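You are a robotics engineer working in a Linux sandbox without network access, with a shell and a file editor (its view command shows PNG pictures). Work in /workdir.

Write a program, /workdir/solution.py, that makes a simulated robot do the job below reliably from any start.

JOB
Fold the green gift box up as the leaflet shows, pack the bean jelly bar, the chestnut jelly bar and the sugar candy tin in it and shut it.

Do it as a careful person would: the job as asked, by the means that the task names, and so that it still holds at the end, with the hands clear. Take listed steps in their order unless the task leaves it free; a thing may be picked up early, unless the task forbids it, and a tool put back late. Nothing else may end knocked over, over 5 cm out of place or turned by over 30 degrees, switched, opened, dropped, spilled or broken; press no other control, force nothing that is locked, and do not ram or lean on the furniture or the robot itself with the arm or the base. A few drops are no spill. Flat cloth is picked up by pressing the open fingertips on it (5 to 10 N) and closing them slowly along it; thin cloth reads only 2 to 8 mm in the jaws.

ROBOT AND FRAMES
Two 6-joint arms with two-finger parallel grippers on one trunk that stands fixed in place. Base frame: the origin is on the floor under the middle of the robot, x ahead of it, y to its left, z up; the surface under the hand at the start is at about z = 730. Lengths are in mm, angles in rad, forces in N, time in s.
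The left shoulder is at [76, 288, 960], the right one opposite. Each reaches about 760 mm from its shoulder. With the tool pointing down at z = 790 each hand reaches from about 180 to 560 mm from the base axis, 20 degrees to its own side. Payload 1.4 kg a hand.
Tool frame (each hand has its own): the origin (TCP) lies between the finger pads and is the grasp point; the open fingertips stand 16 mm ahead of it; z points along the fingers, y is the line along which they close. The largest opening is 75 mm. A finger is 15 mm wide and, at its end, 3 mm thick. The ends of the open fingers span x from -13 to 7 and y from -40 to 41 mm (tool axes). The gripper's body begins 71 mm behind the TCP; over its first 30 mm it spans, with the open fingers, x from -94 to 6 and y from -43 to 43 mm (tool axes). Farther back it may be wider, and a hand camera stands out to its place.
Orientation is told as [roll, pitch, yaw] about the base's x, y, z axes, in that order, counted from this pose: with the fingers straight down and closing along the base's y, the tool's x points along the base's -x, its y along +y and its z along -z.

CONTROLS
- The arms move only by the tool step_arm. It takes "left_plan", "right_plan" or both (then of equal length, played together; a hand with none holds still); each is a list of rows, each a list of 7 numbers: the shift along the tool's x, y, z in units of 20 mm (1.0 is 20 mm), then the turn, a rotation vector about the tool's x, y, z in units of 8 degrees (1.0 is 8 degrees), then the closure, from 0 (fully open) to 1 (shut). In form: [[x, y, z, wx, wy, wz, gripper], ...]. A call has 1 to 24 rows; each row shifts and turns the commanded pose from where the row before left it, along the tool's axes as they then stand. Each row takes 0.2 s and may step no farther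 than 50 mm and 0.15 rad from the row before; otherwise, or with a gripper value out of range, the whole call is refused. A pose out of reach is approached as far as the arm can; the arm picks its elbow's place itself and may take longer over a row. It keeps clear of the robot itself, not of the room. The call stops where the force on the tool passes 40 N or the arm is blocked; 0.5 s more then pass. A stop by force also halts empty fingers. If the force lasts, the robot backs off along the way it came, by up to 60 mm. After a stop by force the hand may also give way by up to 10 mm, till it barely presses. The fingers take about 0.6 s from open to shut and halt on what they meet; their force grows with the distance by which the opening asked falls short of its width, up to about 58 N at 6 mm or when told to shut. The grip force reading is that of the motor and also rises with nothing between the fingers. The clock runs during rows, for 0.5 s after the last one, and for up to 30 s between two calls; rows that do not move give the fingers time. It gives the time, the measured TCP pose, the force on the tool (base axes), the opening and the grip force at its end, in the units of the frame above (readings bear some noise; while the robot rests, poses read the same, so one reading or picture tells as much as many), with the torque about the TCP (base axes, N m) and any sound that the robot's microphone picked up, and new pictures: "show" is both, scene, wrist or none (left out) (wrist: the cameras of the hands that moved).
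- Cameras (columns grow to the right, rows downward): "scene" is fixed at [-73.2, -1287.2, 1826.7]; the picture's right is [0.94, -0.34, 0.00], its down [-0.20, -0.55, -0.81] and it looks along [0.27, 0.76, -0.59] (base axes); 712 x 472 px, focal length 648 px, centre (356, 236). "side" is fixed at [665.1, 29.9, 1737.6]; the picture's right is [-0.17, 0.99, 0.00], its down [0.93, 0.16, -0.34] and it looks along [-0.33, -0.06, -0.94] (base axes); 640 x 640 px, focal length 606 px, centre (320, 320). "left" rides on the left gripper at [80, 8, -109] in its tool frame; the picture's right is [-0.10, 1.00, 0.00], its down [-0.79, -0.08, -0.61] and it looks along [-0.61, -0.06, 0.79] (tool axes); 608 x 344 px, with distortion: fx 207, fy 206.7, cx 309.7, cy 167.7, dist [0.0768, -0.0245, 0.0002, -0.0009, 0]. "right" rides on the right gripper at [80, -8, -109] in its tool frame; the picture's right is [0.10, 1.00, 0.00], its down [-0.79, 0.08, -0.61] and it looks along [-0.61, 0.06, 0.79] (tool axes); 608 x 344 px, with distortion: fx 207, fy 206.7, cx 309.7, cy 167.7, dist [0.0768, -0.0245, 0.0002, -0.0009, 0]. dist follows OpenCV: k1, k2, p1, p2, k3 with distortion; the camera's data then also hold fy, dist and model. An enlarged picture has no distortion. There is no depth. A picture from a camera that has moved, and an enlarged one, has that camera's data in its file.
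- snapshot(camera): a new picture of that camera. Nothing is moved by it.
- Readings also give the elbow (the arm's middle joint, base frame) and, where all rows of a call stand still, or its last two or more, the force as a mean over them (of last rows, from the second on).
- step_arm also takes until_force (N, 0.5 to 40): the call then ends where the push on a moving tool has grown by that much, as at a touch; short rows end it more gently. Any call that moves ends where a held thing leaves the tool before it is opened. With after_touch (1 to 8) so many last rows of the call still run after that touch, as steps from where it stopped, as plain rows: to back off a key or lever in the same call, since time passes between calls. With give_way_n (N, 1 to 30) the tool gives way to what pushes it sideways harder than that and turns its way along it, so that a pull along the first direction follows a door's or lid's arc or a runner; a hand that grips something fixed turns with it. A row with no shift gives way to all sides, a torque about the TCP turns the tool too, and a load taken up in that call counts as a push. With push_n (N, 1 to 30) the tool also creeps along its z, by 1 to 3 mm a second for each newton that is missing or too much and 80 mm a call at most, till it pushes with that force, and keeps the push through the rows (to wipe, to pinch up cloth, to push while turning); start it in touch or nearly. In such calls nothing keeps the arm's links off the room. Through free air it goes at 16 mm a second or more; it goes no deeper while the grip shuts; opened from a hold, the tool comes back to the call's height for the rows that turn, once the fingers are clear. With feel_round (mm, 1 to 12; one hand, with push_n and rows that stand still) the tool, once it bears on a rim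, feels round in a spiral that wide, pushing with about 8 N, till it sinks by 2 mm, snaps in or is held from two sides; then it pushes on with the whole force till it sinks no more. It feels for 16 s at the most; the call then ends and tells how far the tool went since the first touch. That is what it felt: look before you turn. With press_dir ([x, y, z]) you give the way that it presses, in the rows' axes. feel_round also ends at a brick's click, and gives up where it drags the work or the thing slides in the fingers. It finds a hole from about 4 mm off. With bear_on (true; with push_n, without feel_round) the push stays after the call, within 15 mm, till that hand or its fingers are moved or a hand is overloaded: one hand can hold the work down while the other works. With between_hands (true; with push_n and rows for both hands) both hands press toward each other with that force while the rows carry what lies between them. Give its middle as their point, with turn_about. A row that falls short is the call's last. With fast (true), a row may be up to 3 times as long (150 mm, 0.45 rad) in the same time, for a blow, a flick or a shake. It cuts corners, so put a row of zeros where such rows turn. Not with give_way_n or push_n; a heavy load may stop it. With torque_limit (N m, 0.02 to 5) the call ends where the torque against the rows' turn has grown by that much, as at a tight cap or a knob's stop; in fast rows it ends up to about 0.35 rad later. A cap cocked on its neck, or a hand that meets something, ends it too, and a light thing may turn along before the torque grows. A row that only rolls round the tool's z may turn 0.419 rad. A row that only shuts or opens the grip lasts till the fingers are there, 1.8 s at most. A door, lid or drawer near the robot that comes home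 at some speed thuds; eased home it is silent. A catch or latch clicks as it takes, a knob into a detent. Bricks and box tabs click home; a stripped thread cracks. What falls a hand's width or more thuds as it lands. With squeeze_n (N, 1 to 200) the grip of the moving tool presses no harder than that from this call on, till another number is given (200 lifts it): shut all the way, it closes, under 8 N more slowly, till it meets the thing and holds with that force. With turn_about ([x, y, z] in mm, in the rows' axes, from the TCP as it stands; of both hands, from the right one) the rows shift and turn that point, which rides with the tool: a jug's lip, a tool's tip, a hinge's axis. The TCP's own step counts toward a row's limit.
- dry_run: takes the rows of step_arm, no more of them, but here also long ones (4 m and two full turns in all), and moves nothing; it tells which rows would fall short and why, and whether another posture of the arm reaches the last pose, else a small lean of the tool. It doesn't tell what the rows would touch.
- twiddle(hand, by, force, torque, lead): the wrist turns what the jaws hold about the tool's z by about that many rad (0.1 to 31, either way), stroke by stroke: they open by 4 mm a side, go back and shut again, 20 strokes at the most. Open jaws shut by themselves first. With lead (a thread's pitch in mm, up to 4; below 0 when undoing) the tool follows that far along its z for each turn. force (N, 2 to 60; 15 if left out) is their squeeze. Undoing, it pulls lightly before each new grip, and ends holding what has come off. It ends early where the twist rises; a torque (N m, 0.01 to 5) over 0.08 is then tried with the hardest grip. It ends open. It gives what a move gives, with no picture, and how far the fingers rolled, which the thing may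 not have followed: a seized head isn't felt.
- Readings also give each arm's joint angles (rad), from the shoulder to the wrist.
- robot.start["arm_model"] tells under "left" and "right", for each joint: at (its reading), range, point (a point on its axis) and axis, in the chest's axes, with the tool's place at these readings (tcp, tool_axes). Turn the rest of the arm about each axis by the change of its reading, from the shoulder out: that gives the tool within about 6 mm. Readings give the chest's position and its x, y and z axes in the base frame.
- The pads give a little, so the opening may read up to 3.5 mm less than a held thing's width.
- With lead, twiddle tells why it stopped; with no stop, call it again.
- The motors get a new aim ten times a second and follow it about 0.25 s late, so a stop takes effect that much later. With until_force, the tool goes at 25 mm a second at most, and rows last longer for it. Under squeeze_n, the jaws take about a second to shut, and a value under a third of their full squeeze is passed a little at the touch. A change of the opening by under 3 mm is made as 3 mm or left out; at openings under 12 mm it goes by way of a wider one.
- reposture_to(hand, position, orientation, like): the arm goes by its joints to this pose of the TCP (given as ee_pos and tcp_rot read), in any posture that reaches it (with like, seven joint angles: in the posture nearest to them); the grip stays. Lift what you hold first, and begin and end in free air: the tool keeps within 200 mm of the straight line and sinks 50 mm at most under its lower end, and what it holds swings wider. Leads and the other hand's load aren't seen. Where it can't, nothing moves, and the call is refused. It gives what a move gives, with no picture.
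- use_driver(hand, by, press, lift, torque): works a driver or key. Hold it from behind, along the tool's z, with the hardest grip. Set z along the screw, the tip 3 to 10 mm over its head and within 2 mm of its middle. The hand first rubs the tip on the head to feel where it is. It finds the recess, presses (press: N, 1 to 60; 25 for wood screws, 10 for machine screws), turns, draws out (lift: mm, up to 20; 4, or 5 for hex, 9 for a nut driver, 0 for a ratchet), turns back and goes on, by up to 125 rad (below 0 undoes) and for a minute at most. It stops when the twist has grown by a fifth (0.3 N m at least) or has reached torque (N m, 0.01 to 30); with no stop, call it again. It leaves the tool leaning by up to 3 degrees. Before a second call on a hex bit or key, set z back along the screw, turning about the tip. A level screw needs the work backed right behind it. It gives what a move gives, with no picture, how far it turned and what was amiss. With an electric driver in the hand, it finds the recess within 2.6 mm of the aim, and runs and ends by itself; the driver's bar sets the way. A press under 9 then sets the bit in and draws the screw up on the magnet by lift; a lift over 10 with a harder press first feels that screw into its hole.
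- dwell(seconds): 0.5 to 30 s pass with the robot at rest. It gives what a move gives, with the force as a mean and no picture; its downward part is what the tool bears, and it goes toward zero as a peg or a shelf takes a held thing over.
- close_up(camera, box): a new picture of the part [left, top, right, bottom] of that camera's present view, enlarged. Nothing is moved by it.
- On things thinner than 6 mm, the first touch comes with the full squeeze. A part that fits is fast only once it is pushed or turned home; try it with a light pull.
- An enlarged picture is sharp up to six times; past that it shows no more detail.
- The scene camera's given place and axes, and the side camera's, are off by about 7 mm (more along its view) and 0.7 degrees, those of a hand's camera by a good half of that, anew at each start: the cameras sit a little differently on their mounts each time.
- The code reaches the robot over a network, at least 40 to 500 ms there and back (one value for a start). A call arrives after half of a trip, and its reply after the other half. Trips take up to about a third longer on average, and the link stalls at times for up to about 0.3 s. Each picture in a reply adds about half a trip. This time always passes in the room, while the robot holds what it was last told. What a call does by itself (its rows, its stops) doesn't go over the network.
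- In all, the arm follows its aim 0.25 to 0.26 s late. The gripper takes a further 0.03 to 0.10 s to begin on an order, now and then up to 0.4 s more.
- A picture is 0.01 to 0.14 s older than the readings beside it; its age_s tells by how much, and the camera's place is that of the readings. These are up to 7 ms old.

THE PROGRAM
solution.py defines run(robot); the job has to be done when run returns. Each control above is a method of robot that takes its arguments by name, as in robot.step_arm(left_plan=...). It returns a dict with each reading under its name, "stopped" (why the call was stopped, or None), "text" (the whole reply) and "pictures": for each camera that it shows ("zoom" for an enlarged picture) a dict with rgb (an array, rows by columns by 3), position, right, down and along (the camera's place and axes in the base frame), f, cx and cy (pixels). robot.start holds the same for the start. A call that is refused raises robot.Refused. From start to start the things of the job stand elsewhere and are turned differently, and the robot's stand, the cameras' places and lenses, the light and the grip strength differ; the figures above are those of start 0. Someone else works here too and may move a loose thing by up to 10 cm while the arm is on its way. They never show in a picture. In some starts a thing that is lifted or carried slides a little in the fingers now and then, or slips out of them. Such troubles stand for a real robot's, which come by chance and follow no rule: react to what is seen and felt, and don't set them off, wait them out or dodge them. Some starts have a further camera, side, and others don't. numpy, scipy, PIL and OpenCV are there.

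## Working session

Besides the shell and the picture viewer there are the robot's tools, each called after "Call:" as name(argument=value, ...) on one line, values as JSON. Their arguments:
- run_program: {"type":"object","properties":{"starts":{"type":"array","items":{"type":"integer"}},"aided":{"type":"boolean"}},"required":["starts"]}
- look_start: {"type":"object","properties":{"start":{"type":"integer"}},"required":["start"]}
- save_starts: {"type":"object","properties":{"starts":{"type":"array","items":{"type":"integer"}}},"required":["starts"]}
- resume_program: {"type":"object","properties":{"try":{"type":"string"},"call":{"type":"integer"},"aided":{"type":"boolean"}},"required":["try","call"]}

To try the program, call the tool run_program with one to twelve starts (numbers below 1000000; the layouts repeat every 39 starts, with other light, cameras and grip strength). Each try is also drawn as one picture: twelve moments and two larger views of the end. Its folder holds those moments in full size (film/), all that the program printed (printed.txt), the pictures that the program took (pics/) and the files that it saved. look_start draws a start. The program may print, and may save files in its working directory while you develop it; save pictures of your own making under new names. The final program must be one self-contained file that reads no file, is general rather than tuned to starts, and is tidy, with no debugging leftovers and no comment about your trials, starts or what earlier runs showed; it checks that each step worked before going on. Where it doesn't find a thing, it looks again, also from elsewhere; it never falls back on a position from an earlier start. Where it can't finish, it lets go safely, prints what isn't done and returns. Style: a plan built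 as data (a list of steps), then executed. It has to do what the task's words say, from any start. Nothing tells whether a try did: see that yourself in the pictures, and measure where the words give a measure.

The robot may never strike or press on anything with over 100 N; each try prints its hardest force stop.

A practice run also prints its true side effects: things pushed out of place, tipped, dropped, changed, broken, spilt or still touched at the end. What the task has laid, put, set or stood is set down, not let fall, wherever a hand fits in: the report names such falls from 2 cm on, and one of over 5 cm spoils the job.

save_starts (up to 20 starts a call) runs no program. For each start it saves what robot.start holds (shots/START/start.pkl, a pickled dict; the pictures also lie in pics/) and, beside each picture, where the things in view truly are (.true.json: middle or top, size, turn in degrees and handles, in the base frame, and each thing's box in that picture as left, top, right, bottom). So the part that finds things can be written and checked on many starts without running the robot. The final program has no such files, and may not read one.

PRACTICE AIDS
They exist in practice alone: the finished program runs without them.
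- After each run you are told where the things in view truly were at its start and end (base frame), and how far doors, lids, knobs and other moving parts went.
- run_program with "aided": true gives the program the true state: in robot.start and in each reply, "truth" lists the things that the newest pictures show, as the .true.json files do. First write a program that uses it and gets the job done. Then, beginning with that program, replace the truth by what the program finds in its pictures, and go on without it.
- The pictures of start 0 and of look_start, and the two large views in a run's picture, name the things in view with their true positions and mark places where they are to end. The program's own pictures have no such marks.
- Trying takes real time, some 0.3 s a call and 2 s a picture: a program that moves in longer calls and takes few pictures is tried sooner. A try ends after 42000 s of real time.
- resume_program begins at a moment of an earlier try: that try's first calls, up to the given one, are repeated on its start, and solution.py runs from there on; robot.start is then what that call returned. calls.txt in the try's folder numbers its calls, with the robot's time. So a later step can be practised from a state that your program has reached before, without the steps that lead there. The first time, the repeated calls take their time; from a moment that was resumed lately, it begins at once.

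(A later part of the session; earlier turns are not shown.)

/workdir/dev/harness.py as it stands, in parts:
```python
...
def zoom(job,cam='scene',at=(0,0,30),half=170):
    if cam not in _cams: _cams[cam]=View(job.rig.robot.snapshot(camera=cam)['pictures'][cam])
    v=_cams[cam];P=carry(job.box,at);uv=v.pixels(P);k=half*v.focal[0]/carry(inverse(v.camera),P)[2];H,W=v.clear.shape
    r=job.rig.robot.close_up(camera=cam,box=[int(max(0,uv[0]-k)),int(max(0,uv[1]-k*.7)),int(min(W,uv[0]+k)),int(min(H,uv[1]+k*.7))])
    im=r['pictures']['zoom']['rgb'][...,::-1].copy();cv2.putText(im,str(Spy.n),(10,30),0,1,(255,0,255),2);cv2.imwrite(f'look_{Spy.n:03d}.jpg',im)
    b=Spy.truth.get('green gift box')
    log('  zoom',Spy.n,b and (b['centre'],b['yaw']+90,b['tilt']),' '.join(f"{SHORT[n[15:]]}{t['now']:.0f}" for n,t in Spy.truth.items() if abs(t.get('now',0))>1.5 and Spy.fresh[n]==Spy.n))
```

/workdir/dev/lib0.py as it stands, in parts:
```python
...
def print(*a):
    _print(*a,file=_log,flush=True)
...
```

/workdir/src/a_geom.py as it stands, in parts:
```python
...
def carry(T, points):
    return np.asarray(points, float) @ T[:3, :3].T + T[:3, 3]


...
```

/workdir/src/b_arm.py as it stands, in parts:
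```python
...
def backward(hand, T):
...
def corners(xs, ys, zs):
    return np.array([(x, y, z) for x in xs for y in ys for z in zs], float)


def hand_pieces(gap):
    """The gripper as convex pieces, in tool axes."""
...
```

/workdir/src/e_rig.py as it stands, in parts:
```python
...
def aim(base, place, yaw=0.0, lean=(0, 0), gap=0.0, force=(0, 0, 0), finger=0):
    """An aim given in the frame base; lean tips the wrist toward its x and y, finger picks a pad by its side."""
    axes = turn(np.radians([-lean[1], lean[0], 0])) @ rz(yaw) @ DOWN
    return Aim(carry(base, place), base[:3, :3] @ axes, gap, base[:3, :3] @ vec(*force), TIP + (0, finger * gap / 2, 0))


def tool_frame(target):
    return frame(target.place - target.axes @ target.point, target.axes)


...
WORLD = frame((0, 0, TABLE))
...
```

```bash
cd /workdir && cat src/e_rig.py src/f_job.py dev/harness.py
```

```text
# ---------------------------------------------------------------- moving and looking

class Unfinished(Exception):
    """A step could not be done."""


# A place for a point of the tool, with the tool's axes, the jaws' gap and the force to push with.
Aim = namedtuple("Aim", "place axes gap force point")


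def aim(base, place, yaw=0.0, lean=(0, 0), gap=0.0, force=(0, 0, 0), finger=0):
    """An aim given in the frame base; lean tips the wrist toward its x and y, finger picks a pad by its side."""
    axes = turn(np.radians([-lean[1], lean[0], 0])) @ rz(yaw) @ DOWN
    return Aim(carry(base, place), base[:3, :3] @ axes, gap, base[:3, :3] @ vec(*force), TIP + (0, finger * gap / 2, 0))


def tool_frame(target):
    return frame(target.place - target.axes @ target.point, target.axes)


def blend(a, b, t):
    mixed = Aim(*(x + (y - x) * t for x, y in zip(a, b)))
    angles = [Rotation.from_matrix(target.axes @ DOWN).as_euler("XYZ") for target in (a, b)]
    return mixed._replace(axes=Rotation.from_euler("XYZ", angles[0] + (angles[1] - angles[0]) * t).as_matrix() @ DOWN)


def raised(target, height):
    """The same aim without its push, at least that high over the table."""
    return target._replace(place=vec(*target.place[:2], max(target.place[2], TABLE + height)), force=np.zeros(3))


WORLD = frame((0, 0, TABLE))


class Rig:
    """The robot, moved by where its hands truly are."""

    def __init__(self, robot):
        self.robot, self.reply = robot, robot.start
        self.arms = {hand: Arm(hand, robot.start) for hand in HANDS}
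        self.aims = {hand: self.reached(hand) for hand in HANDS}
        self.clicks = 0

    def joints(self, hand):
        return backward(hand, read_frame(self.reply, hand))

    def tool(self, hand):
        return self.arms[hand].tool(self.joints(hand))

    def gap(self, hand):
        return float(np.clip(self.reply[hand + "_grip_width"], 0, JAWS))

    def reached(self, hand):
        T = self.tool(hand)
        return Aim(carry(T, TIP), T[:3, :3], self.gap(hand), np.zeros(3), TIP)

    def row_count(self, hand, a, b, speed):
        swing = np.abs(backward(hand, tool_frame(b)) - backward(hand, tool_frame(a)))
        seconds = max(np.linalg.norm(b.place - a.place) / speed,
                      np.linalg.norm(rotvec(a.axes.T @ b.axes)) / 0.6, swing[5] / 0.6, swing[:3].max() / 0.7,
                      np.linalg.norm(b.force - a.force) / 15, abs(b.gap - a.gap) / (2 * speed))
        return max(1, int(np.ceil(seconds / 0.2)))

    def rows(self, hand, targets):
        arm, rows = self.arms[hand], []
        before = arm.motors(tool_frame(self.aims[hand]), self.aims[hand].force, self.aims[hand].point)
        for target in targets:
            q = arm.motors(tool_frame(target), target.force, target.point)
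            arm.heading = np.clip(arm.heading + (q - before) / FRICTION, -1, 1)
            step = inverse(arm.command) @ forward(hand, q + FRICTION * arm.heading)
            shift, twist = step[:3, 3], rotvec(step[:3, :3])
            shift *= min(1, 49 / (np.linalg.norm(shift) + 1e-9))
            twist *= min(1, 0.148 / (np.linalg.norm(twist) + 1e-9))
            rows.append(np.r_[shift / 20, np.degrees(twist) / 8, np.clip(1 - target.gap / JAWS, 0, 1)].tolist())
            arm.command, before = arm.command @ frame(shift, turn(twist)), q
        return rows

    def move(self, paths, speed=120.0, **options):
        """Take each hand through its aims, together, easing in and out. True if nothing stopped them."""
        tracks = {hand: [] for hand in paths}
        for stage in zip(*paths.values()):
            starts = [tracks[hand][-1] if tracks[hand] else self.aims[hand] for hand in paths]
            count = max(self.row_count(*leg, speed) for leg in zip(paths, starts, stage))
            for hand, a, b in zip(paths, starts, stage):
                tracks[hand] += [blend(a, b, (k + 1) / count) for k in range(count)]
        length = len(next(iter(tracks.values())))
        for part in np.array_split(np.arange(length), int(np.ceil(length / 21))):
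            plans = {}
            for hand, track in tracks.items():
                targets = [blend(self.aims[hand], track[part[0]], 0.35)] + [track[k] for k in part]
                targets[-1:] = [blend(targets[-2], targets[-1], t) for t in (0.6, 0.9, 1)]
                plans[hand + "_plan"] = self.rows(hand, targets)
                self.aims[hand] = targets[-1]
            self.reply = self.robot.step_arm(**plans, **options)
            self.clicks += "click" in self.reply["text"]
            halted = [hand for hand in paths if self.reply["stopped"] or f"{hand} hand out of reach" in self.reply["text"]]
            for hand in halted:
                self.arms[hand].command, self.arms[hand].adrift = read_frame(self.reply, hand), True
                self.aims[hand] = self.reached(hand)._replace(gap=self.aims[hand].gap)
            if halted:
                return False
        return True

    def anchor(self, hand):
        """In free air, make the robot's own command equal to the one that is kept here."""
        arm = self.arms[hand]
        if arm.adrift:
            angles = Rotation.from_matrix(arm.command[:3, :3] @ DOWN).as_euler("xyz")
            try:
                self.reply = self.robot.reposture_to(hand=hand, position=arm.command[:3, 3].tolist(),
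                                                     orientation=angles.tolist(), like=self.reply[hand + "_joint angles"])
                arm.adrift = False
            except self.robot.Refused:
                pass

    def wait(self, seconds):
        self.reply = self.robot.dwell(seconds=seconds)
        self.clicks += "click" in self.reply["text"]

    def view(self, hand, margin=3):
        """A picture from that hand's camera, with the hands masked."""
        arm = self.arms[hand]
        view = View(self.robot.snapshot(camera=hand)["pictures"][hand])
        view.hand, view.joints = hand, backward(hand, view.camera @ inverse(arm.read_mount))
        view.camera = arm.tool(view.joints) @ arm.mount()
        for other in HANDS:
            own = other == hand
            pieces = hand_pieces(self.gap(other)) + ([] if own else [corners((-20, 100), (-22, 22), (-150, -95))])
            for piece in pieces:
                view.hide(carry(arm.tool(view.joints) if own else self.tool(other), piece), margin if own else 2 * margin)
        if self.aims[hand].force.any():
            view.doubt = 3 * view.doubt
        return view


# ---------------------------------------------------------------- the job

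OTHER = {"left": "right", "right": "left"}


def sided(hand, base, place, yaw=0.0, lean=(0, 0), gap=0.0, force=(0, 0, 0), finger=0):
    """An aim written for the left hand, mirrored for the right one."""
    s = HANDS[hand]
    return aim(base, vec(*place) * (1, s, 1), s * yaw, (lean[0], s * lean[1]), gap, vec(*force) * (1, s, 1), s * finger)


class Job:
    def __init__(self, robot):
        self.rig = Rig(robot)
        self.box, self.folds = None, dict(FLAT)

    def move(self, speed=120.0, options=None, **paths):
        return self.rig.move(paths, speed, **(options or {}))

    def travel(self, height=75, **targets):
        """Go up, across at that height and down to the targets."""
        paths = {hand: [raised(self.rig.aims[hand], height), raised(target, height), target]
                 for hand, target in targets.items()}
        return self.move(160, **paths)

    def park(self, *hands):
        self.travel(**{hand: sided(hand, WORLD, (340, 270, 190), 0, (5, 20), JAWS) for hand in hands})
        for hand in hands:
            self.rig.anchor(hand)

    def survey(self):
        """Find the blank and use it as a target to learn where the hands truly are."""
        rig = self.rig
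        self.park(*HANDS)
        sightings, views = [], {hand: [rig.view(hand, 10)] for hand in HANDS}
        for hand in HANDS:
            sighting = sight_blank(views[hand][0], search_blank(views[hand][0]))
            if sighting:
                sightings.append(sighting)
        view, relative, _ = sightings[0]
        T = view.camera @ inverse(relative)
        self.box = frame((T[0, 3], T[1, 3], TABLE), rz(np.degrees(np.arctan2(T[1, 0], T[0, 0]))))
        self.box, _ = calibrate(rig.arms, sightings, self.box, [])
        middle = frame(np.clip(carry(self.box, (30, 0, 0)), (370, -70, TABLE), (430, 70, TABLE)))
        poses = [((0, 100, 130), 0, (15, 10)), ((-20, 70, 100), -75, (0, -5)), ((20, -10, 90), -15, (-20, 30)),
                 ((-10, 50, 100), 55, (5, 25))]
        for hand in HANDS:
            for place, yaw, lean in poses:
                self.move(160, **{hand: [sided(hand, middle, place, yaw, lean, JAWS)]})
                view = rig.view(hand, 10)
                views[hand].append(view)
                sighting = sight_blank(view, [self.box]) or sight_blank(view, search_blank(view))
                if sighting:
                    sightings.append(sighting)
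            self.park(hand)
        self.box, _ = calibrate(rig.arms, sightings, self.box, [])
        for _ in range(2):
            marks = [(views[hand][0], finger_marks(rig.arms[hand], views[hand])) for hand in HANDS]
            self.box, misfit = calibrate(rig.arms, sightings, self.box, marks)
        rig.aims = {hand: rig.reached(hand) for hand in HANDS}
        log('misfit', misfit)

    def look(self, hands, loose=None, shifted=6.0):
        """Measure the box anew from these hands; loose gives the range of each crease that may have moved far."""
        views = [self.rig.view(hand) for hand in hands]
        box_doubt = vec(shifted, shifted, 0.5, 0.004, 0.004, shifted / 100)
        for crease, (low, high) in (loose or {}).items():
            self.folds[crease] = scan_fold(views, self.box, self.folds, crease, np.arange(low, high + 1, 4))
        fit = fit_blank(views, self.box, self.folds, box_doubt, np.full(len(CREASES), 4.0), (10, 7, 5, 3, 3))
        self.box, self.folds = fit.box, fit.folds
        show(self, views, fit)
        return fit


    def pin(self, hand, base, place, lean, yaw=0.0, push=15):
        """Hold the blank down with that hand's fingertips."""
        touch = sided(hand, base, (*place, CARD), yaw, lean)
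        self.travel(**{hand: raised(touch, 12)})
        self.move(50, **{hand: [touch, touch._replace(force=vec(0, 0, -push))]})

    def raise_flap(self, hand, base, length, over, back=0.0):
        """Press a finger pad on a lying flap's edge, roll the flap up by friction and on past upright."""
        def arc(angle, radius, gap, inward, onward):
            out, on = vec(0, np.cos(np.radians(angle)), np.sin(np.radians(angle))), rx(angle)[:, 2]
            place = vec(0, 0, CARD / 2) + radius * out - CARD / 2 * on
            return sided(hand, base, place, 0, (back, 10), gap, onward * on - inward * out, finger=1)

        self.travel(**{hand: raised(arc(0, length + 7, 60, 0, 0), 10)})
        self.move(40, **{hand: [arc(0, length + 7, 60, 0, -3), arc(0, length, 60, 9, -3), arc(0, length, 60, 9, -1)]})
        where(self, hand, 'edge')
        self.move(25, **{hand: [arc(8, length, 60, 8, 1), arc(25, length, 60, 7, 1.5), arc(45, length, 55, 5, 2),
                                arc(65, length, 45, 2, 2)]})
        where(self, hand, 'up')
        self.move(40, **{hand: [arc(78, length - 11, 35, 0, 2), arc(105, length - 11, 25, 0, 3), arc(over, length - 11, 25, 0, 4)]})
        where(self, hand, 'over')


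# ---- dev harness
import pickle, base64, time
np.set_printoptions(precision=1,suppress=True,linewidth=200)
_log=open('log.txt','w')
def log(*a): print(*a,file=_log,flush=True)
SHORT={'left side':'LS','right side':'RS','left front ear':'LFE','right front ear':'RFE','left back ear':'LBE','right back ear':'RBE','front wall':'FW','wall top':'WT','inner wall':'IW','back wall':'BW','lid':'LID','lid flap':'FLAP','left lid wing':'LW','right lid wing':'RW'}
STD=('t:','left_','right_','left joints','right joints','chest','truth','picture','Picture')
class Spy:
    n=0;truth={};fresh={}
    def __init__(s,r): s._r=r;s.start=r.start;s.Refused=r.Refused
    def __getattr__(s,k):
        def f(**kw):
            r=getattr(s._r,k)(**kw)
            if k!='dry_run': Spy.n+=1
            if k not in('snapshot','close_up'):
                for l in r['text'].split('\n'):
                    if not l.startswith(STD): log('   !!',Spy.n,l[:250])
            for t in r.get('truth') or []: Spy.truth[t['name']]=t;Spy.fresh[t['name']]=Spy.n
            return r
        return f
def show(job,views,fit):
    ims=[]
    fr=panel_frames(fit.box,fit.folds)
    for v,c in zip(views,fit.cameras):
        im=cv2.resize(np.clip(v.rgb*1.25,0,255).astype(np.uint8),None,fx=2,fy=2,interpolation=cv2.INTER_CUBIC);e=match_edges(v,c,fr,3)
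        for q,o in zip(v.project(e.point),e.found&(abs(e.offset)<1.2)): cv2.circle(im,tuple(np.round(q*2+.5).astype(int)),1,(255,255,0) if o else (255,0,0),-1)
        cv2.putText(im,str(Spy.n),(210,30),0,1,(255,0,255),2);ims.append(im[:560,200:1016])
    cv2.imwrite(f'look_{Spy.n:03d}.jpg',np.hstack(ims)[...,::-1])
    tr=lambda n:Spy.truth['green gift box '+n]['now'] if Spy.fresh.get('green gift box '+n,-9)>=Spy.n-len(views) else None
    b=Spy.truth.get('green gift box')
    log(f'  look {Spy.n} hit {fit.hits.sum()}/{fit.misses.sum()} box',fit.box[:3,3],np.degrees(rotvec(fit.box[:3,:3])),b and (b['centre'],b['yaw']+90,b['tilt']),' '.join(f"{SHORT[n]}{a:.0f}"+(f"({tr(n):.0f})" if tr(n) is not None else '') for n,a in fit.folds.items() if abs(a)>2.5 or abs(tr(n) or 0)>2.5))
def where(job,h,tag=''):
    r=job.rig;a=r.aims[h];I=inverse(job.box)
    log('  ',tag,Spy.n,h,'at',carry(I,carry(r.tool(h),a.point)),'aim',carry(I,a.place),'F',I[:3,:3]@r.reply[h+'_contact_force'],'gap',r.gap(h))
def ck(job,name):
    robot,job.rig.robot=job.rig.robot,None
    rig=dict(job.rig.__dict__);job.rig.robot=robot
    rig['arms']={h:dict(a.__dict__) for h,a in rig['arms'].items()};rig['aims']={h:tuple(a) for h,a in rig['aims'].items()};rig['reply']={k:v for k,v in rig['reply'].items() if k not in('pictures','truth')};rig.pop('robot')
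    pickle.dump((Spy.n,rig,{k:v for k,v in job.__dict__.items() if k not in('rig','views')}),open(f'ck_{name}.pkl','wb'));log('== ck',name,Spy.n,'t',job.rig.reply['t'])
def begin(robot):
    if not CK: return Job(Spy(robot))
    import zlib
    Spy.n,rig,d=pickle.loads(zlib.decompress(base64.b64decode(CK)))
    sp=Spy(robot);sp.start=dict(rig['reply'],pictures={h:dict(position=[0,0,0],right=[1,0,0],down=[0,1,0],along=[0,0,1]) for h in HANDS})
    job=Job(sp);job.__dict__.update(d)
    for h,a in rig.pop('arms').items(): job.rig.arms[h].__dict__.update(a)
    rig['aims']={h:Aim(*a) for h,a in rig['aims'].items()};job.rig.__dict__.update(rig)
    if type(robot).__name__=='Mock': robot.attach(job)
    return job
_cams={}
def zoom(job,cam='scene',at=(0,0,30),half=170):
    if cam not in _cams: _cams[cam]=View(job.rig.robot.snapshot(camera=cam)['pictures'][cam])
    v=_cams[cam];P=carry(job.box,at);uv=v.pixels(P);k=half*v.focal[0]/carry(inverse(v.camera),P)[2];H,W=v.clear.shape
    r=job.rig.robot.close_up(camera=cam,box=[int(max(0,uv[0]-k)),int(max(0,uv[1]-k*.7)),int(min(W,uv[0]+k)),int(min(H,uv[1]+k*.7))])
    im=r['pictures']['zoom']['rgb'][...,::-1].copy();cv2.putText(im,str(Spy.n),(10,30),0,1,(255,0,255),2);cv2.imwrite(f'look_{Spy.n:03d}.jpg',im)
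    b=Spy.truth.get('green gift box')
    log('  zoom',Spy.n,b and (b['centre'],b['yaw']+90,b['tilt']),' '.join(f"{SHORT[n[15:]]}{t['now']:.0f}" for n,t in Spy.truth.items() if abs(t.get('now',0))>1.5 and Spy.fresh[n]==Spy.n))
```

```bash
cd /workdir && cat dev/x3.py dev/mock.py dev/x1.py dev/x2.py; ls runs tmp shots/0 shots/0/pics; cat shots/0/pics/000_scene.true.json | head -c 5000
```

```text
def run(robot):
    job=begin(robot);rig=job.rig
    job.move(right=[sided('right',job.box,(0,60,100),0,(0,20))],left=[sided('left',job.box,(0,160,100),0,(0,20))])
    for h in HANDS: rig.arms[h].adrift=True;rig.anchor(h);log(h,'adrift',rig.arms[h].adrift)
    ck(job,'ready')
    for h,trials in (('right',[(l,p,f) for l in (5,10,18) for p in (-15,0,12) for f in (3,6,10)]),('left',[(l,p,f) for l in (5,12) for p in (-15,0,12) for f in (4,8)])):
        o=OTHER[h];s=HANDS[h]
        job.travel(**{h:sided(h,job.box,(0,135,75),0,(0,10),60,finger=1)})
        job.pin(o,job.box,(0,25),(-10,25),push=20);where(job,o,'pin')
        job.look([h]);base=job.box@frame((0,s*122.7,0))
        for l,p,f in trials:
            a=lambda y,z,fy=0,fz=0:sided(h,base,(0,y,z),0,(p,l),72,(0,-fy,fz),finger=1)
            job.move(60,**{h:[a(8,10),a(6,0,0,-4),a(0,0,f+3,-4),a(0,0,f,-3)]})
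            p0=carry(inverse(base),carry(rig.tool(h),a(0,0).point))*(1,s,1)
            job.move(8,dict(show='wrist'),**{h:[a(0,1,f,0),a(-.5,7,f,1.5)]})
            p1=carry(inverse(base),carry(rig.tool(h),a(0,0).point))*(1,s,1)
            log(h,l,p,f,p0[1:],p1[1:],'ANGLE',Spy.truth['green gift box '+h+' side']['now'],Spy.truth['green gift box']['centre'][1])
            job.move(100,**{h:[a(8,10)]})
# offline kinematic check of solution.py (needs a checkpoint)
import os,sys
os.makedirs('/workdir/tmp/mock',exist_ok=True);os.chdir('/workdir/tmp/mock')
exec(open('/workdir/solution.py').read())
from scipy.spatial import cKDTree,ConvexHull
def cloud(gap):
    out=[]
    for p in hand_pieces(gap)+[corners((68,95),(-14,14),(-128,-98)),corners((-20,70),(-5,5),(-150,-125))]:
        t=np.linspace(0,1,6)[:,None,None,None];out.append((p[:,None]*t+p[None]*(1-t)).reshape(-1,3))
    return np.unique(np.round(np.vstack(out)/4)*4,axis=0)
CL={g:cloud(g) for g in range(0,76,15)}
class Mock:
    class Refused(Exception): pass
    start={}
    def attach(s,job): s.job=job;s.cmd={h:a.command.copy() for h,a in job.rig.arms.items()};s.g={h:job.rig.aims[h].gap for h in HANDS};s.t=job.rig.reply['t'];s.prev=dict(job.rig.aims)
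    def rep(s):
        r=dict(t=s.t,text='t:',stopped=None)
        for h in HANDS:
            a=s.job.rig.aims[h];T=forward(h,s.job.rig.arms[h].motors(tool_frame(a)))
            r.update({h+'_ee_pos':T[:3,3],h+'_tcp_rot':Rotation.from_matrix(T[:3,:3]@DOWN).as_euler('xyz'),h+'_grip_width':s.g[h],h+'_contact_force':-a.force,h+'_joint angles':[0]*7})
        return r
    def step_arm(s,**kw):
        for h in HANDS:
            for row in kw.get(h+'_plan',[]): s.g[h]=75*(1-row[6])
            if h+'_plan' in kw: n=len(kw[h+'_plan']);assert n<=24
        s.t+=.2*n+.7;msg={}
        for t in (.33,.66,1):
            C={}
            for h in HANDS:
                a=TR[h][min(len(TR[h])-1,int(t*len(TR[h])))] if h+'_plan' in kw else s.job.rig.aims[h]
                T=tool_frame(a);q=np.degrees(backward(h,T));C[h]=carry(T,CL[int(round(a.gap/15))*15])
                if abs(q[3])>78 or abs(q[4])>80 or abs(q[5])>110 or q[2]<45: msg[h+'q']=q.round()
                d=np.linalg.norm(np.maximum(0,np.c_[C[h][:,0]-165,815-C[h][:,2],C[h][:,2]-895]),axis=1).min()
                if d<15: msg[h+'plate']=round(d)
            d=cKDTree(C['left']).query(C['right'])[0].min()
            if d<20: msg['hands']=round(d)
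        if msg: print('call',Spy.n+1,msg)
        return s.rep()
    def dwell(s,seconds): s.t+=seconds;return s.rep()
    def reposture_to(s,**kw): return s.rep()
TR={};_rows=Rig.rows
def rows(self,hand,targets): TR[hand]=targets;return _rows(self,hand,targets)
Rig.rows=rows
def _look(self,hands,*a,**k): Spy.n+=len(hands)
Job.look=_look
def zoom(*a,**k): Spy.n+=1
m=Mock();run(m);print('mock ok t=%.0f'%m.t)
def run(robot):
    job=begin(robot);job.survey()
    for h,a in job.rig.arms.items(): log(h,np.degrees(a.errors[:6]),a.errors[6:12])
    ck(job,'cal')
    # one-hand drag test: turn to yaw 0, y 0
    for it in range(2):
        h='right';goal=frame((400,0,730))
        job.travel(**{h:sided(h,job.box,(0,0,15),0,(0,0),JAWS)})
        job.move(40,**{h:[sided(h,job.box,(0,0,3),0,(0,0),JAWS),sided(h,job.box,(0,0,3),0,(0,0),JAWS,(0,0,-6))]});where(job,h,'press')
        job.move(60,**{h:[sided(h,goal,(0,0,3),0,(0,0),JAWS,(0,0,-6))]});where(job,h,'dragged')
        job.travel(**{h:sided(h,goal,(20,50,130),0,(20,15),JAWS)})
        job.box=goal;v=job.rig.view(h);s=sight_blank(v,[job.box]+search_blank(v));T=v.camera@inverse(s[1])
        job.box=frame((T[0,3],T[1,3],730),rz(np.degrees(np.arctan2(T[1,0],T[0,0]))));job.look([h])
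    ck(job,'placed')
def run(robot):
    job=begin(robot);rig=job.rig
    job.move(right=[sided('right',job.box,(0,60,100),0,(0,20))]);rig.anchor('right')
    for h in ('left','right'):
        o=OTHER[h];s=HANDS[h]
        job.travel(**{h:sided(h,job.box,(0,135,75),0,(0,10),60,finger=1)})
        job.pin(o,job.box,(0,25),(-10,25));where(job,o,'pin')
        job.look([h])
        job.raise_flap(h,job.box@frame((0,s*81.5,0)),41.2,140)
        job.folds[h+' side']=138;job.look([h,o]);rig.wait(8);zoom(job)
        job.move(60,**{h:[sided(h,job.box,(0,80,55),0,(0,10),25,finger=1),sided(h,job.box,(0,80,90),0,(10,15),JAWS)]})
        job.look([h],{h+' side':(0,100)})
    ck(job,'sides')
runs:
002_start0
003_start16
004_start16
005_start16
006_start17
007_start17
008_start17
009_start17
010_start17
011_start17
012_start17
013_start17
014_start17
015_start17
016_start12
016_start17
016_start3
017_start15
017_start17
017_start3
017_start6
018_start17
019_start17
020_start17
021_start17

shots/0:
pics
start.pkl

shots/0/pics:
000_left.json
000_left.png
000_left.true.json
000_right.json
000_right.png
000_right.true.json
000_scene.json
000_scene.png
000_scene.true.json
000_side.json
000_side.png
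000_side.true.json

tmp:
018_start17
a.png
b.png
cal.pkl
cal1.py
cal2.py
cal3.pkl
cal3.py
cal4.py
cal5.pkl
cal5.py
cal6.py
cal7.py
g.py
k.py
mock
o.py
t.py
vis0.py
{"time_s": 0.0, "things": [{"name": "green gift box", "centre": [442.0, -143.0, 731.0], "size": [163.0, 118.0, 3.0], "yaw": -87.0, "tilt": 0, "foot_top_z": [730.0, 733.0], "box": [356, 278, 427, 330]}, {"name": "bean jelly bar", "centre": [308.0, 119.0, 739.0], "size": [74.0, 30.0, 18.0], "yaw": 151.0, "tilt": 0, "foot_top_z": [730.0, 748.0], "box": [295, 246, 324, 259]}, {"name": "green gift box inside", "top": [444.0, -143.0, 733.0], "size": [136.0, 81.0], "yaw": -87.0}, {"name": "chestnut jelly bar", "centre": [394.0, 86.0, 739.0], "size": [74.0, 30.0, 18.0], "yaw": -92.0, "tilt": 0, "foot_top_z": [730.0, 748.0], "box": [334, 244, 352, 264]}, {"name": "sugar candy tin", "centre": [454.0, -329.0, 739.0], "size": [47.0, 47.0, 18.0], "yaw": -21.0, "tilt": 0, "foot_top_z": [730.0, 748.0], "box": [416, 339, 437, 359]}, {"name": "green gift box left front ear", "centre": [356.0, -45.0, 731.0], "handles": [[337.0, -55.0, 731.0]], "moves": "turns", "axis": [-0.05, 1.0, 0.0], "pivot": [381.0, -43.0, 731.0], "now": -0.0, "shut_open": [90.0, 0.0], "box": [334, 280, 357, 293]}, {"name": "green gift box inner wall", "centre": [315.0, -150.0, 731.0], "handles": [[303.0, -150.0, 731.0]], "moves": "turns", "axis": [-0.05, 1.0, 0.0], "pivot": [336.0, -149.0, 731.0], "now": 0.0, "shut_open": [90.0, 0.0], "box": [326, 294, 364, 338]}, {"name": "green gift box wall top", "centre": [339.0, -148.0, 731.0], "moves": "turns", "axis": [-0.05, 1.0, 0.0], "pivot": [343.0, -148.0, 731.0], "now": -0.0, "shut_open": [90.0, 0.0], "box": [340, 293, 367, 334]}, {"name": "green gift box left side", "centre": [437.0, -41.0, 731.0], "moves":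 "turns", "axis": [1.0, 0.05, 0.0], "pivot": [438.0, -62.0, 731.0], "now": 0.0, "shut_open": [90.0, 0.0], "box": [351, 269, 396, 288]}, {"name": "green gift box front wall", "centre": [363.0, -147.0, 731.0], "moves": "turns", "axis": [-0.05, 1.0, 0.0], "pivot": [383.0, -146.0, 731.0], "now": -0.0, "shut_open": [90.0, 0.0], "box": [341, 289, 383, 334]}, {"name": "green gift box right front ear", "centre": [367.0, -249.0, 731.0], "handles": [[347.0, -246.0, 731.0]], "moves": "turns", "axis": [-0.05, 1.0, 0.0], "pivot": [392.0, -248.0, 731.0], "now": -0.0, "shut_open": [90.0, 0.0], "box": [365, 330, 391, 344]}, {"name": "green gift box left back ear", "centre": [516.0, -37.0, 731.0], "handles": [[534.0, -45.0, 731.0]], "moves": "turns", "axis": [0.05, -1.0, 0.0], "pivot": [493.0, -37.0, 731.0], "now": 0.0, "shut_open": [90.0, 0.0], "box": [390, 267, 412, 278]}, {"name": "green gift box right side", "centre": [448.0, -245.0, 731.0], "moves": "turns", "axis": [-1.0, -0.05, 0.0], "pivot": [447.0, -224.0, 731.0], "now": 0.0, "shut_open": [90.0, 0.0], "box": [384, 316, 433, 340]}, {"name": "green gift box back wall", "centre": [522.0, -139.0, 731.0], "moves": "turns", "axis": [0.05, -1.0, 0.0], "pivot": [501.0, -140.0, 731.0], "now": -0.0, "shut_open": [90.0, 0.0], "box": [397, 274, 441, 316]}, {"name": "green gift box left lid wing", "centre": [594.0, -43.0, 731.0], "handles": [[603.0, -32.0, 731.0]], "moves": "turns", "axis": [1.0, 0.05, 0.0], "pivot": [593.0, -58.0, 731.0], "now": 0.0, "shut_open": [90.0, 0.0], "box": [413, 260, 445, 274]}, {"name": "green gift box right back ear", "centre": [527.0, -241.0, 731.0], "handles": [[544.0, -236.0, 731.0]], "moves": "turns", "axis": [0.05, -1.0, 0.0], "pivot": [503.0, -243.0, 731.0], "now": 0.0, "shut_open": [90.0, 0.0], "box": [426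, 312, 448, 327]}]}
```

View /workdir/start0/pics/000_side.png

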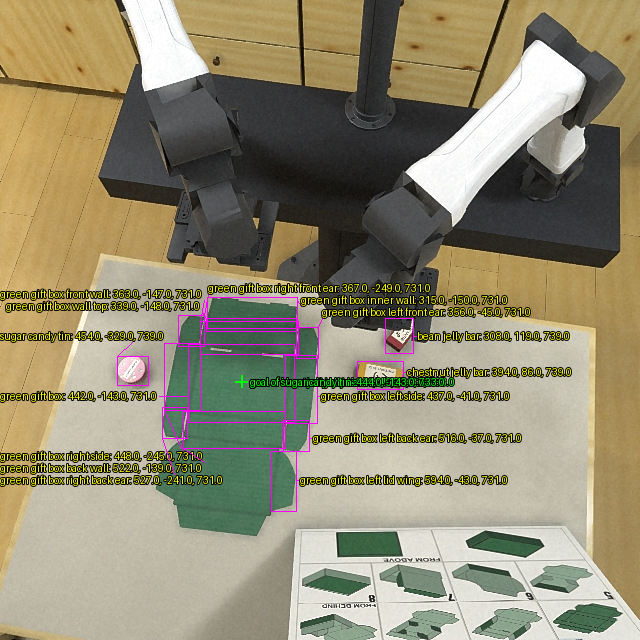

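```bash
cd /workdir && ls runs/002_start0 runs/002_start0/pics | head -40; ls pics | head; cat runs/021_start17/log.txt | head -40; cat mont.py v.sh topview.py
```

```text
runs/002_start0:
calls.txt
film
film.png
pics
printed.txt
solution.py

runs/002_start0/pics:
000_left.json
000_left.png
000_right.json
000_right.png
000_scene.json
000_scene.png
000_side.json
000_side.png
001_zoom.json
001_zoom.png
002_zoom.json
002_zoom.png
003_zoom.json
003_zoom.png
004_zoom.json
004_zoom.png
005_zoom.json
005_zoom.png
006_zoom.json
006_zoom.png
007_zoom.json
007_zoom.png
008_zoom.json
008_zoom.png
009_zoom.json
009_zoom.png
010_zoom.json
010_zoom.png
left adrift False
right adrift False
== ck ready 38 t 74.6
   pin 41 left at [-8.  28.6 -3.3] aim [ 0. 25.  3.] F [ 0.1 -1.5 19.2] gap 0.0
  look 42 hit 168/5 box [390.    9.2 730. ] [ 0.   0.  11.4] ([405.0, 10.0, 731.0], 12.0, 0) 
right 5 -15 3 [-0.4  1.8] [-4.2  6.1] ANGLE 3.8 11.0
right 5 -15 6 [-6.5  1.9] [-6.5  5.5] ANGLE 4.6 12.0
right 5 -15 10 [-12.1   2.4] [-12.6   6.4] ANGLE 5.5 16.0
right 5 0 3 [-8.8 -0.4] [-15.4  11.4] ANGLE 0.9 16.0
right 5 0 6 [-10.6  -0.3] [-11.2   5.8] ANGLE 8.6 16.0
right 5 0 10 [-12.7   0.3] [-13.    6.3] ANGLE 8.2 17.0
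right 5 12 3 [-3.7 -0. ] [-16.3  13.7] ANGLE 0.8 17.0
right 5 12 6 [-12.7   0.3] [-35.2  13.4] ANGLE 0.5 18.0
right 5 12 10 [-14.7   0.3] [-59.9  14.4] ANGLE -0.0 19.0
right 10 -15 3 [-11.3   2. ] [-16.3   9.3] ANGLE 1.1 19.0
right 10 -15 6 [-13.8   2.4] [-14.    6.9] ANGLE 5.5 20.0
right 10 -15 10 [-15.8   2.7] [-16.1   7.5] ANGLE 5.9 20.0
right 10 0 3 [-13.    0.1] [-17.1  11.9] ANGLE 1.3 20.0
right 10 0 6 [-14.3   0.5] [-15.    6.4] ANGLE 9.3 20.0
right 10 0 10 [-16.2   0.6] [-16.7   6.5] ANGLE 7.8 21.0
right 10 12 3 [-6.4  0.5] [-17.5  11.6] ANGLE 0.3 21.0
right 10 12 6 [-15.1   1.1] [-35.4  16.1] ANGLE 0.1 21.0
right 10 12 10 [-17.1   0.8] [-61.   17.5] ANGLE -0.0 21.0
right 18 -15 3 [-12.7   2.6] [-19.6  14.3] ANGLE 0.1 21.0
right 18 -15 6 [-16.8   5.1] [-37.7  20.2] ANGLE -0.0 22.0
right 18 -15 10 [-16.8   3.7] [-55.9  19.7] ANGLE 0.4 22.0
right 18 0 3 [-13.7   0.6] [-18.2  12.9] ANGLE 0.7 22.0
right 18 0 6 [-15.5   0.9] [-15.8   7.3] ANGLE 7.6 22.0
right 18 0 10 [-17.2   1.1] [-18.2   8.7] ANGLE 9.3 22.0
right 18 12 3 [-14.2   1. ] [-17.8  13. ] ANGLE 0.8 22.0
right 18 12 6 [-16.1   1.2] [-35.4  14.4] ANGLE 0.2 22.0
right 18 12 10 [-18.    1.8] [-18.7   9. ] ANGLE 9.2 23.0
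   pin 126 right at [ -3.9 -24.6   0.3] aim [  0. -25.   3.] F [ 1.6 -0.2 21.7] gap 0.0
  look 127 hit 7/164 box [389.6   8.3 730. ] [ 0.   0.  11.3] ([395.0, 28.0, 731.0], 12.0, 0) 
left 5 -15 4 [-34.9   4.9] [-33.   17.2] ANGLE 0.0 28.0
left 5 -15 8 [-59.7  12.2] [-65.4  27.6] ANGLE -0.0 28.0
left 5 0 4 [-39.    2.4] [-30.5  13.6] ANGLE -0.0 28.0
left 5 0 8 [-55.9   6. ] [-59.1  20.8] ANGLE 0.0 28.0
left 5 12 4 [-19.2   2.3] [-25.2  11.3] ANGLE -0.0 28.0
left 5 12 8 [-54.7   3.6] [-52.   14.9] ANGLE 0.0 28.0
import sys
from PIL import Image
def mont(files,out,cols=2,scale=1.0):
    ims=[Image.open(f).convert('RGB') for f in files]
    ims=[i.resize((int(i.width*scale),int(i.height*scale)),Image.LANCZOS) for i in ims]
    w=max(i.width for i in ims);h=max(i.height for i in ims)
    rows=(len(ims)+cols-1)//cols
    M=Image.new('RGB',(w*cols,h*rows))
    for k,i in enumerate(ims): M.paste(i,((k%cols)*w,(k//cols)*h))
    M.save(out)
if __name__=='__main__':
    mont(sys.argv[4:],sys.argv[1],int(sys.argv[2]),float(sys.argv[3]))
#!/bin/bash
# v.sh cols scale [run]  -> montage of the program's pictures of the latest run
d=${3:-$(ls -d runs/* | tail -1)}
python3 mont.py tmp/a.png $1 $2 $(ls $d/pics/*.png | grep -v /000_)
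import numpy as np, cv2, pickle
def proj(p,P):
    d=P-np.array(p['position'])
    x=d@np.array(p['right']);y=d@np.array(p['down']);z=d@np.array(p['along'])
    x=x/z;y=y/z
    if 'dist' in p and p['dist'] is not None:
        k1,k2,p1,p2,k3=p['dist'];r2=x*x+y*y;f=1+k1*r2+k2*r2*r2
        x,y=x*f+2*p1*x*y+p2*(r2+2*x*x),y*f+p1*(r2+2*y*y)+2*p2*x*y
    return np.stack([p['cx']+p['f']*x,p['cy']+p.get('fy',p['f'])*y],-1)
def top(p,z=731,x0=0,x1=900,y0=-500,y1=600,res=2.5):
    X,Y=np.meshgrid(np.arange(x1,x0,-res),np.arange(y1,y0,-res),indexing='ij')
    uv=proj(p,np.stack([X,Y,np.full_like(X,z)],-1)).astype(np.float32)
    return cv2.remap(p['rgb'],uv[...,0],uv[...,1],cv2.INTER_LINEAR)
if __name__=='__main__':
    ims=[]
    for s in range(20):
        st=pickle.load(open(f'shots/{s}/start.pkl','rb'))
        im=top(st['pictures']['side']).copy()
        cv2.putText(im,str(s),(5,25),0,0.9,(255,255,0),2)
        for x in range(0,900,100): cv2.line(im,(235,int((900-x)/2.5)),(245,int((900-x)/2.5)),(255,0,0),1)
        ims.append(im)
    M=np.vstack([np.hstack(ims[i:i+4]) for i in range(0,20,4)])
    cv2.imwrite('tmp/a.png',M[...,::-1])
```

```bash
cd /workdir && python3 -c "
from PIL import Image
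import glob
for f in sorted(glob.glob('runs/002_start0/pics/0*zoom.png')): print(f,Image.open(f).size)
"; python3 mont.py tmp/a.png 1 1.0 runs/002_start0/pics/001_zoom.png
```

```text
runs/002_start0/pics/001_zoom.png (712, 472)
runs/002_start0/pics/002_zoom.png (712, 472)
runs/002_start0/pics/003_zoom.png (712, 472)
runs/002_start0/pics/004_zoom.png (712, 472)
runs/002_start0/pics/005_zoom.png (712, 472)
runs/002_start0/pics/006_zoom.png (640, 640)
runs/002_start0/pics/007_zoom.png (640, 640)
runs/002_start0/pics/008_zoom.png (640, 640)
runs/002_start0/pics/009_zoom.png (640, 640)
runs/002_start0/pics/010_zoom.png (640, 640)
```

View /workdir/tmp/a.png

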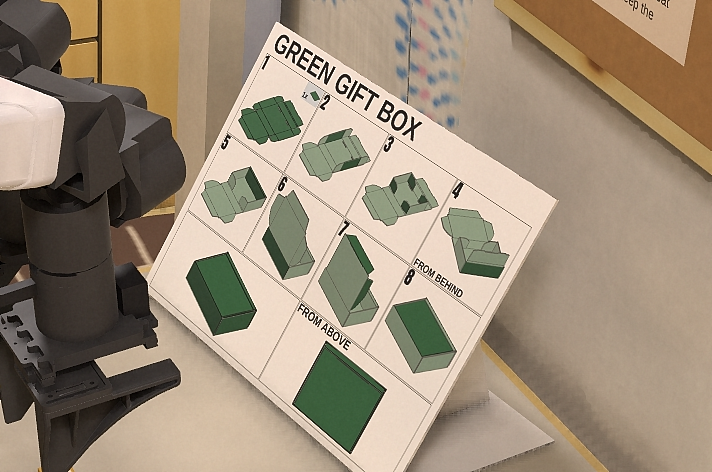

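```bash
cd /workdir
cat > tmp/r1.py <<'E'
import glob
for f in sorted(glob.glob('src/[a-f]_*.py')): exec(open(f).read())
np.set_printoptions(precision=0,suppress=True,linewidth=200)
def q(h,a): 
    T=tool_frame(a);C=carry(T,np.vstack(hand_pieces(a.gap)+[corners((68,95),(-14,14),(-128,-98))]))
    return np.degrees(backward(h,T)),int(C[(C[:,2]>815),0].min())
for cx in (330,360,390):
  for cy in (80,120):
    print(cx,cy)
    for n,h,a in [('far side','left',aim(WORLD,(cx+128,cy+35,0),-90,(8,0),70,finger=1)),('near side','left',aim(WORLD,(cx-128,cy+35,0),-90,(-8,0),70,finger=-1)),
      ('far wing','right',aim(WORLD,(cx+116,cy-172,0),90,(8,0),70,finger=-1)),('near wing','right',aim(WORLD,(cx-116,cy-172,0),90,(-8,0),70,finger=1)),
      ('far back ear','right',aim(WORLD,(cx+105,cy-92,22),30,(-10,-10),0))]:
        print('   ',n,*q(h,a))
E
python3 tmp/r1.py; python3 topview.py; python3 -c "
import cv2;i=cv2.imread('/workdir/tmp/a.png');cv2.imwrite('/workdir/tmp/a.png',cv2.resize(i,None,fx=.8,fy=.8,interpolation=cv2.INTER_AREA))"
```

```text
330 80
    far side [-31.  56.  76.  55.  -4. -60.] 372
    near side [-57.  25. 136.  15.   7. -34.] 160
    far wing [34. 56. 75. 55.  4. 56.] 360
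    near wing [ 57.  28. 129.  18.  -7.  33.] 172
    far back ear [36. 52. 78. 36.  2. -6.] 323
330 120
    far side [-26.  52.  84.  51.  -4. -64.] 372
    near side [-51.  20. 144.  11.   6. -39.] 160
    far wing [38. 62. 65. 60.  5. 52.] 360
    near wing [ 61.  33. 120.  23.  -7.  29.] 172
    far back ear [ 40.  58.  67.  41.   1. -10.] 323
360 80
    far side [-29.  62.  64.  61.  -4. -61.] 402
    near side [-52.  27. 131.  17.   6. -39.] 190
    far wing [32. 62. 63. 61.  4. 58.] 390
    near wing [ 53.  31. 124.  20.  -6.  38.] 202
    far back ear [34. 58. 67. 41.  3. -4.] 353
360 120
    far side [-24.  58.  72.  57.  -3. -66.] 402
    near side [-46.  23. 139.  13.   6. -44.] 190
    far wing [36. 69. 50. 68.  5. 54.] 390
    near wing [ 57.  36. 115.  25.  -7.  34.] 202
    far back ear [38. 64. 54. 48.  2. -8.] 353
390 80
    far side [-27.  70.  47.  70.  -4. -63.] 432
    near side [-47.  30. 126.  18.   6. -43.] 220
    far wing [30. 70. 47. 69.  4. 60.] 420
    near wing [ 49.  34. 119.  22.  -6.  42.] 232
    far back ear [32. 65. 53. 49.  3. -3.] 383
390 120
    far side [-23.  65.  58.  64.  -3. -67.] 432
    near side [-42.  26. 134.  14.   5. -48.] 220
    far wing [34. 83. 21. 83.  4. 56.] 420
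    near wing [ 53.  38. 110.  26.  -6.  38.] 232
    far back ear [36. 75. 33. 58.  2. -6.] 383
```

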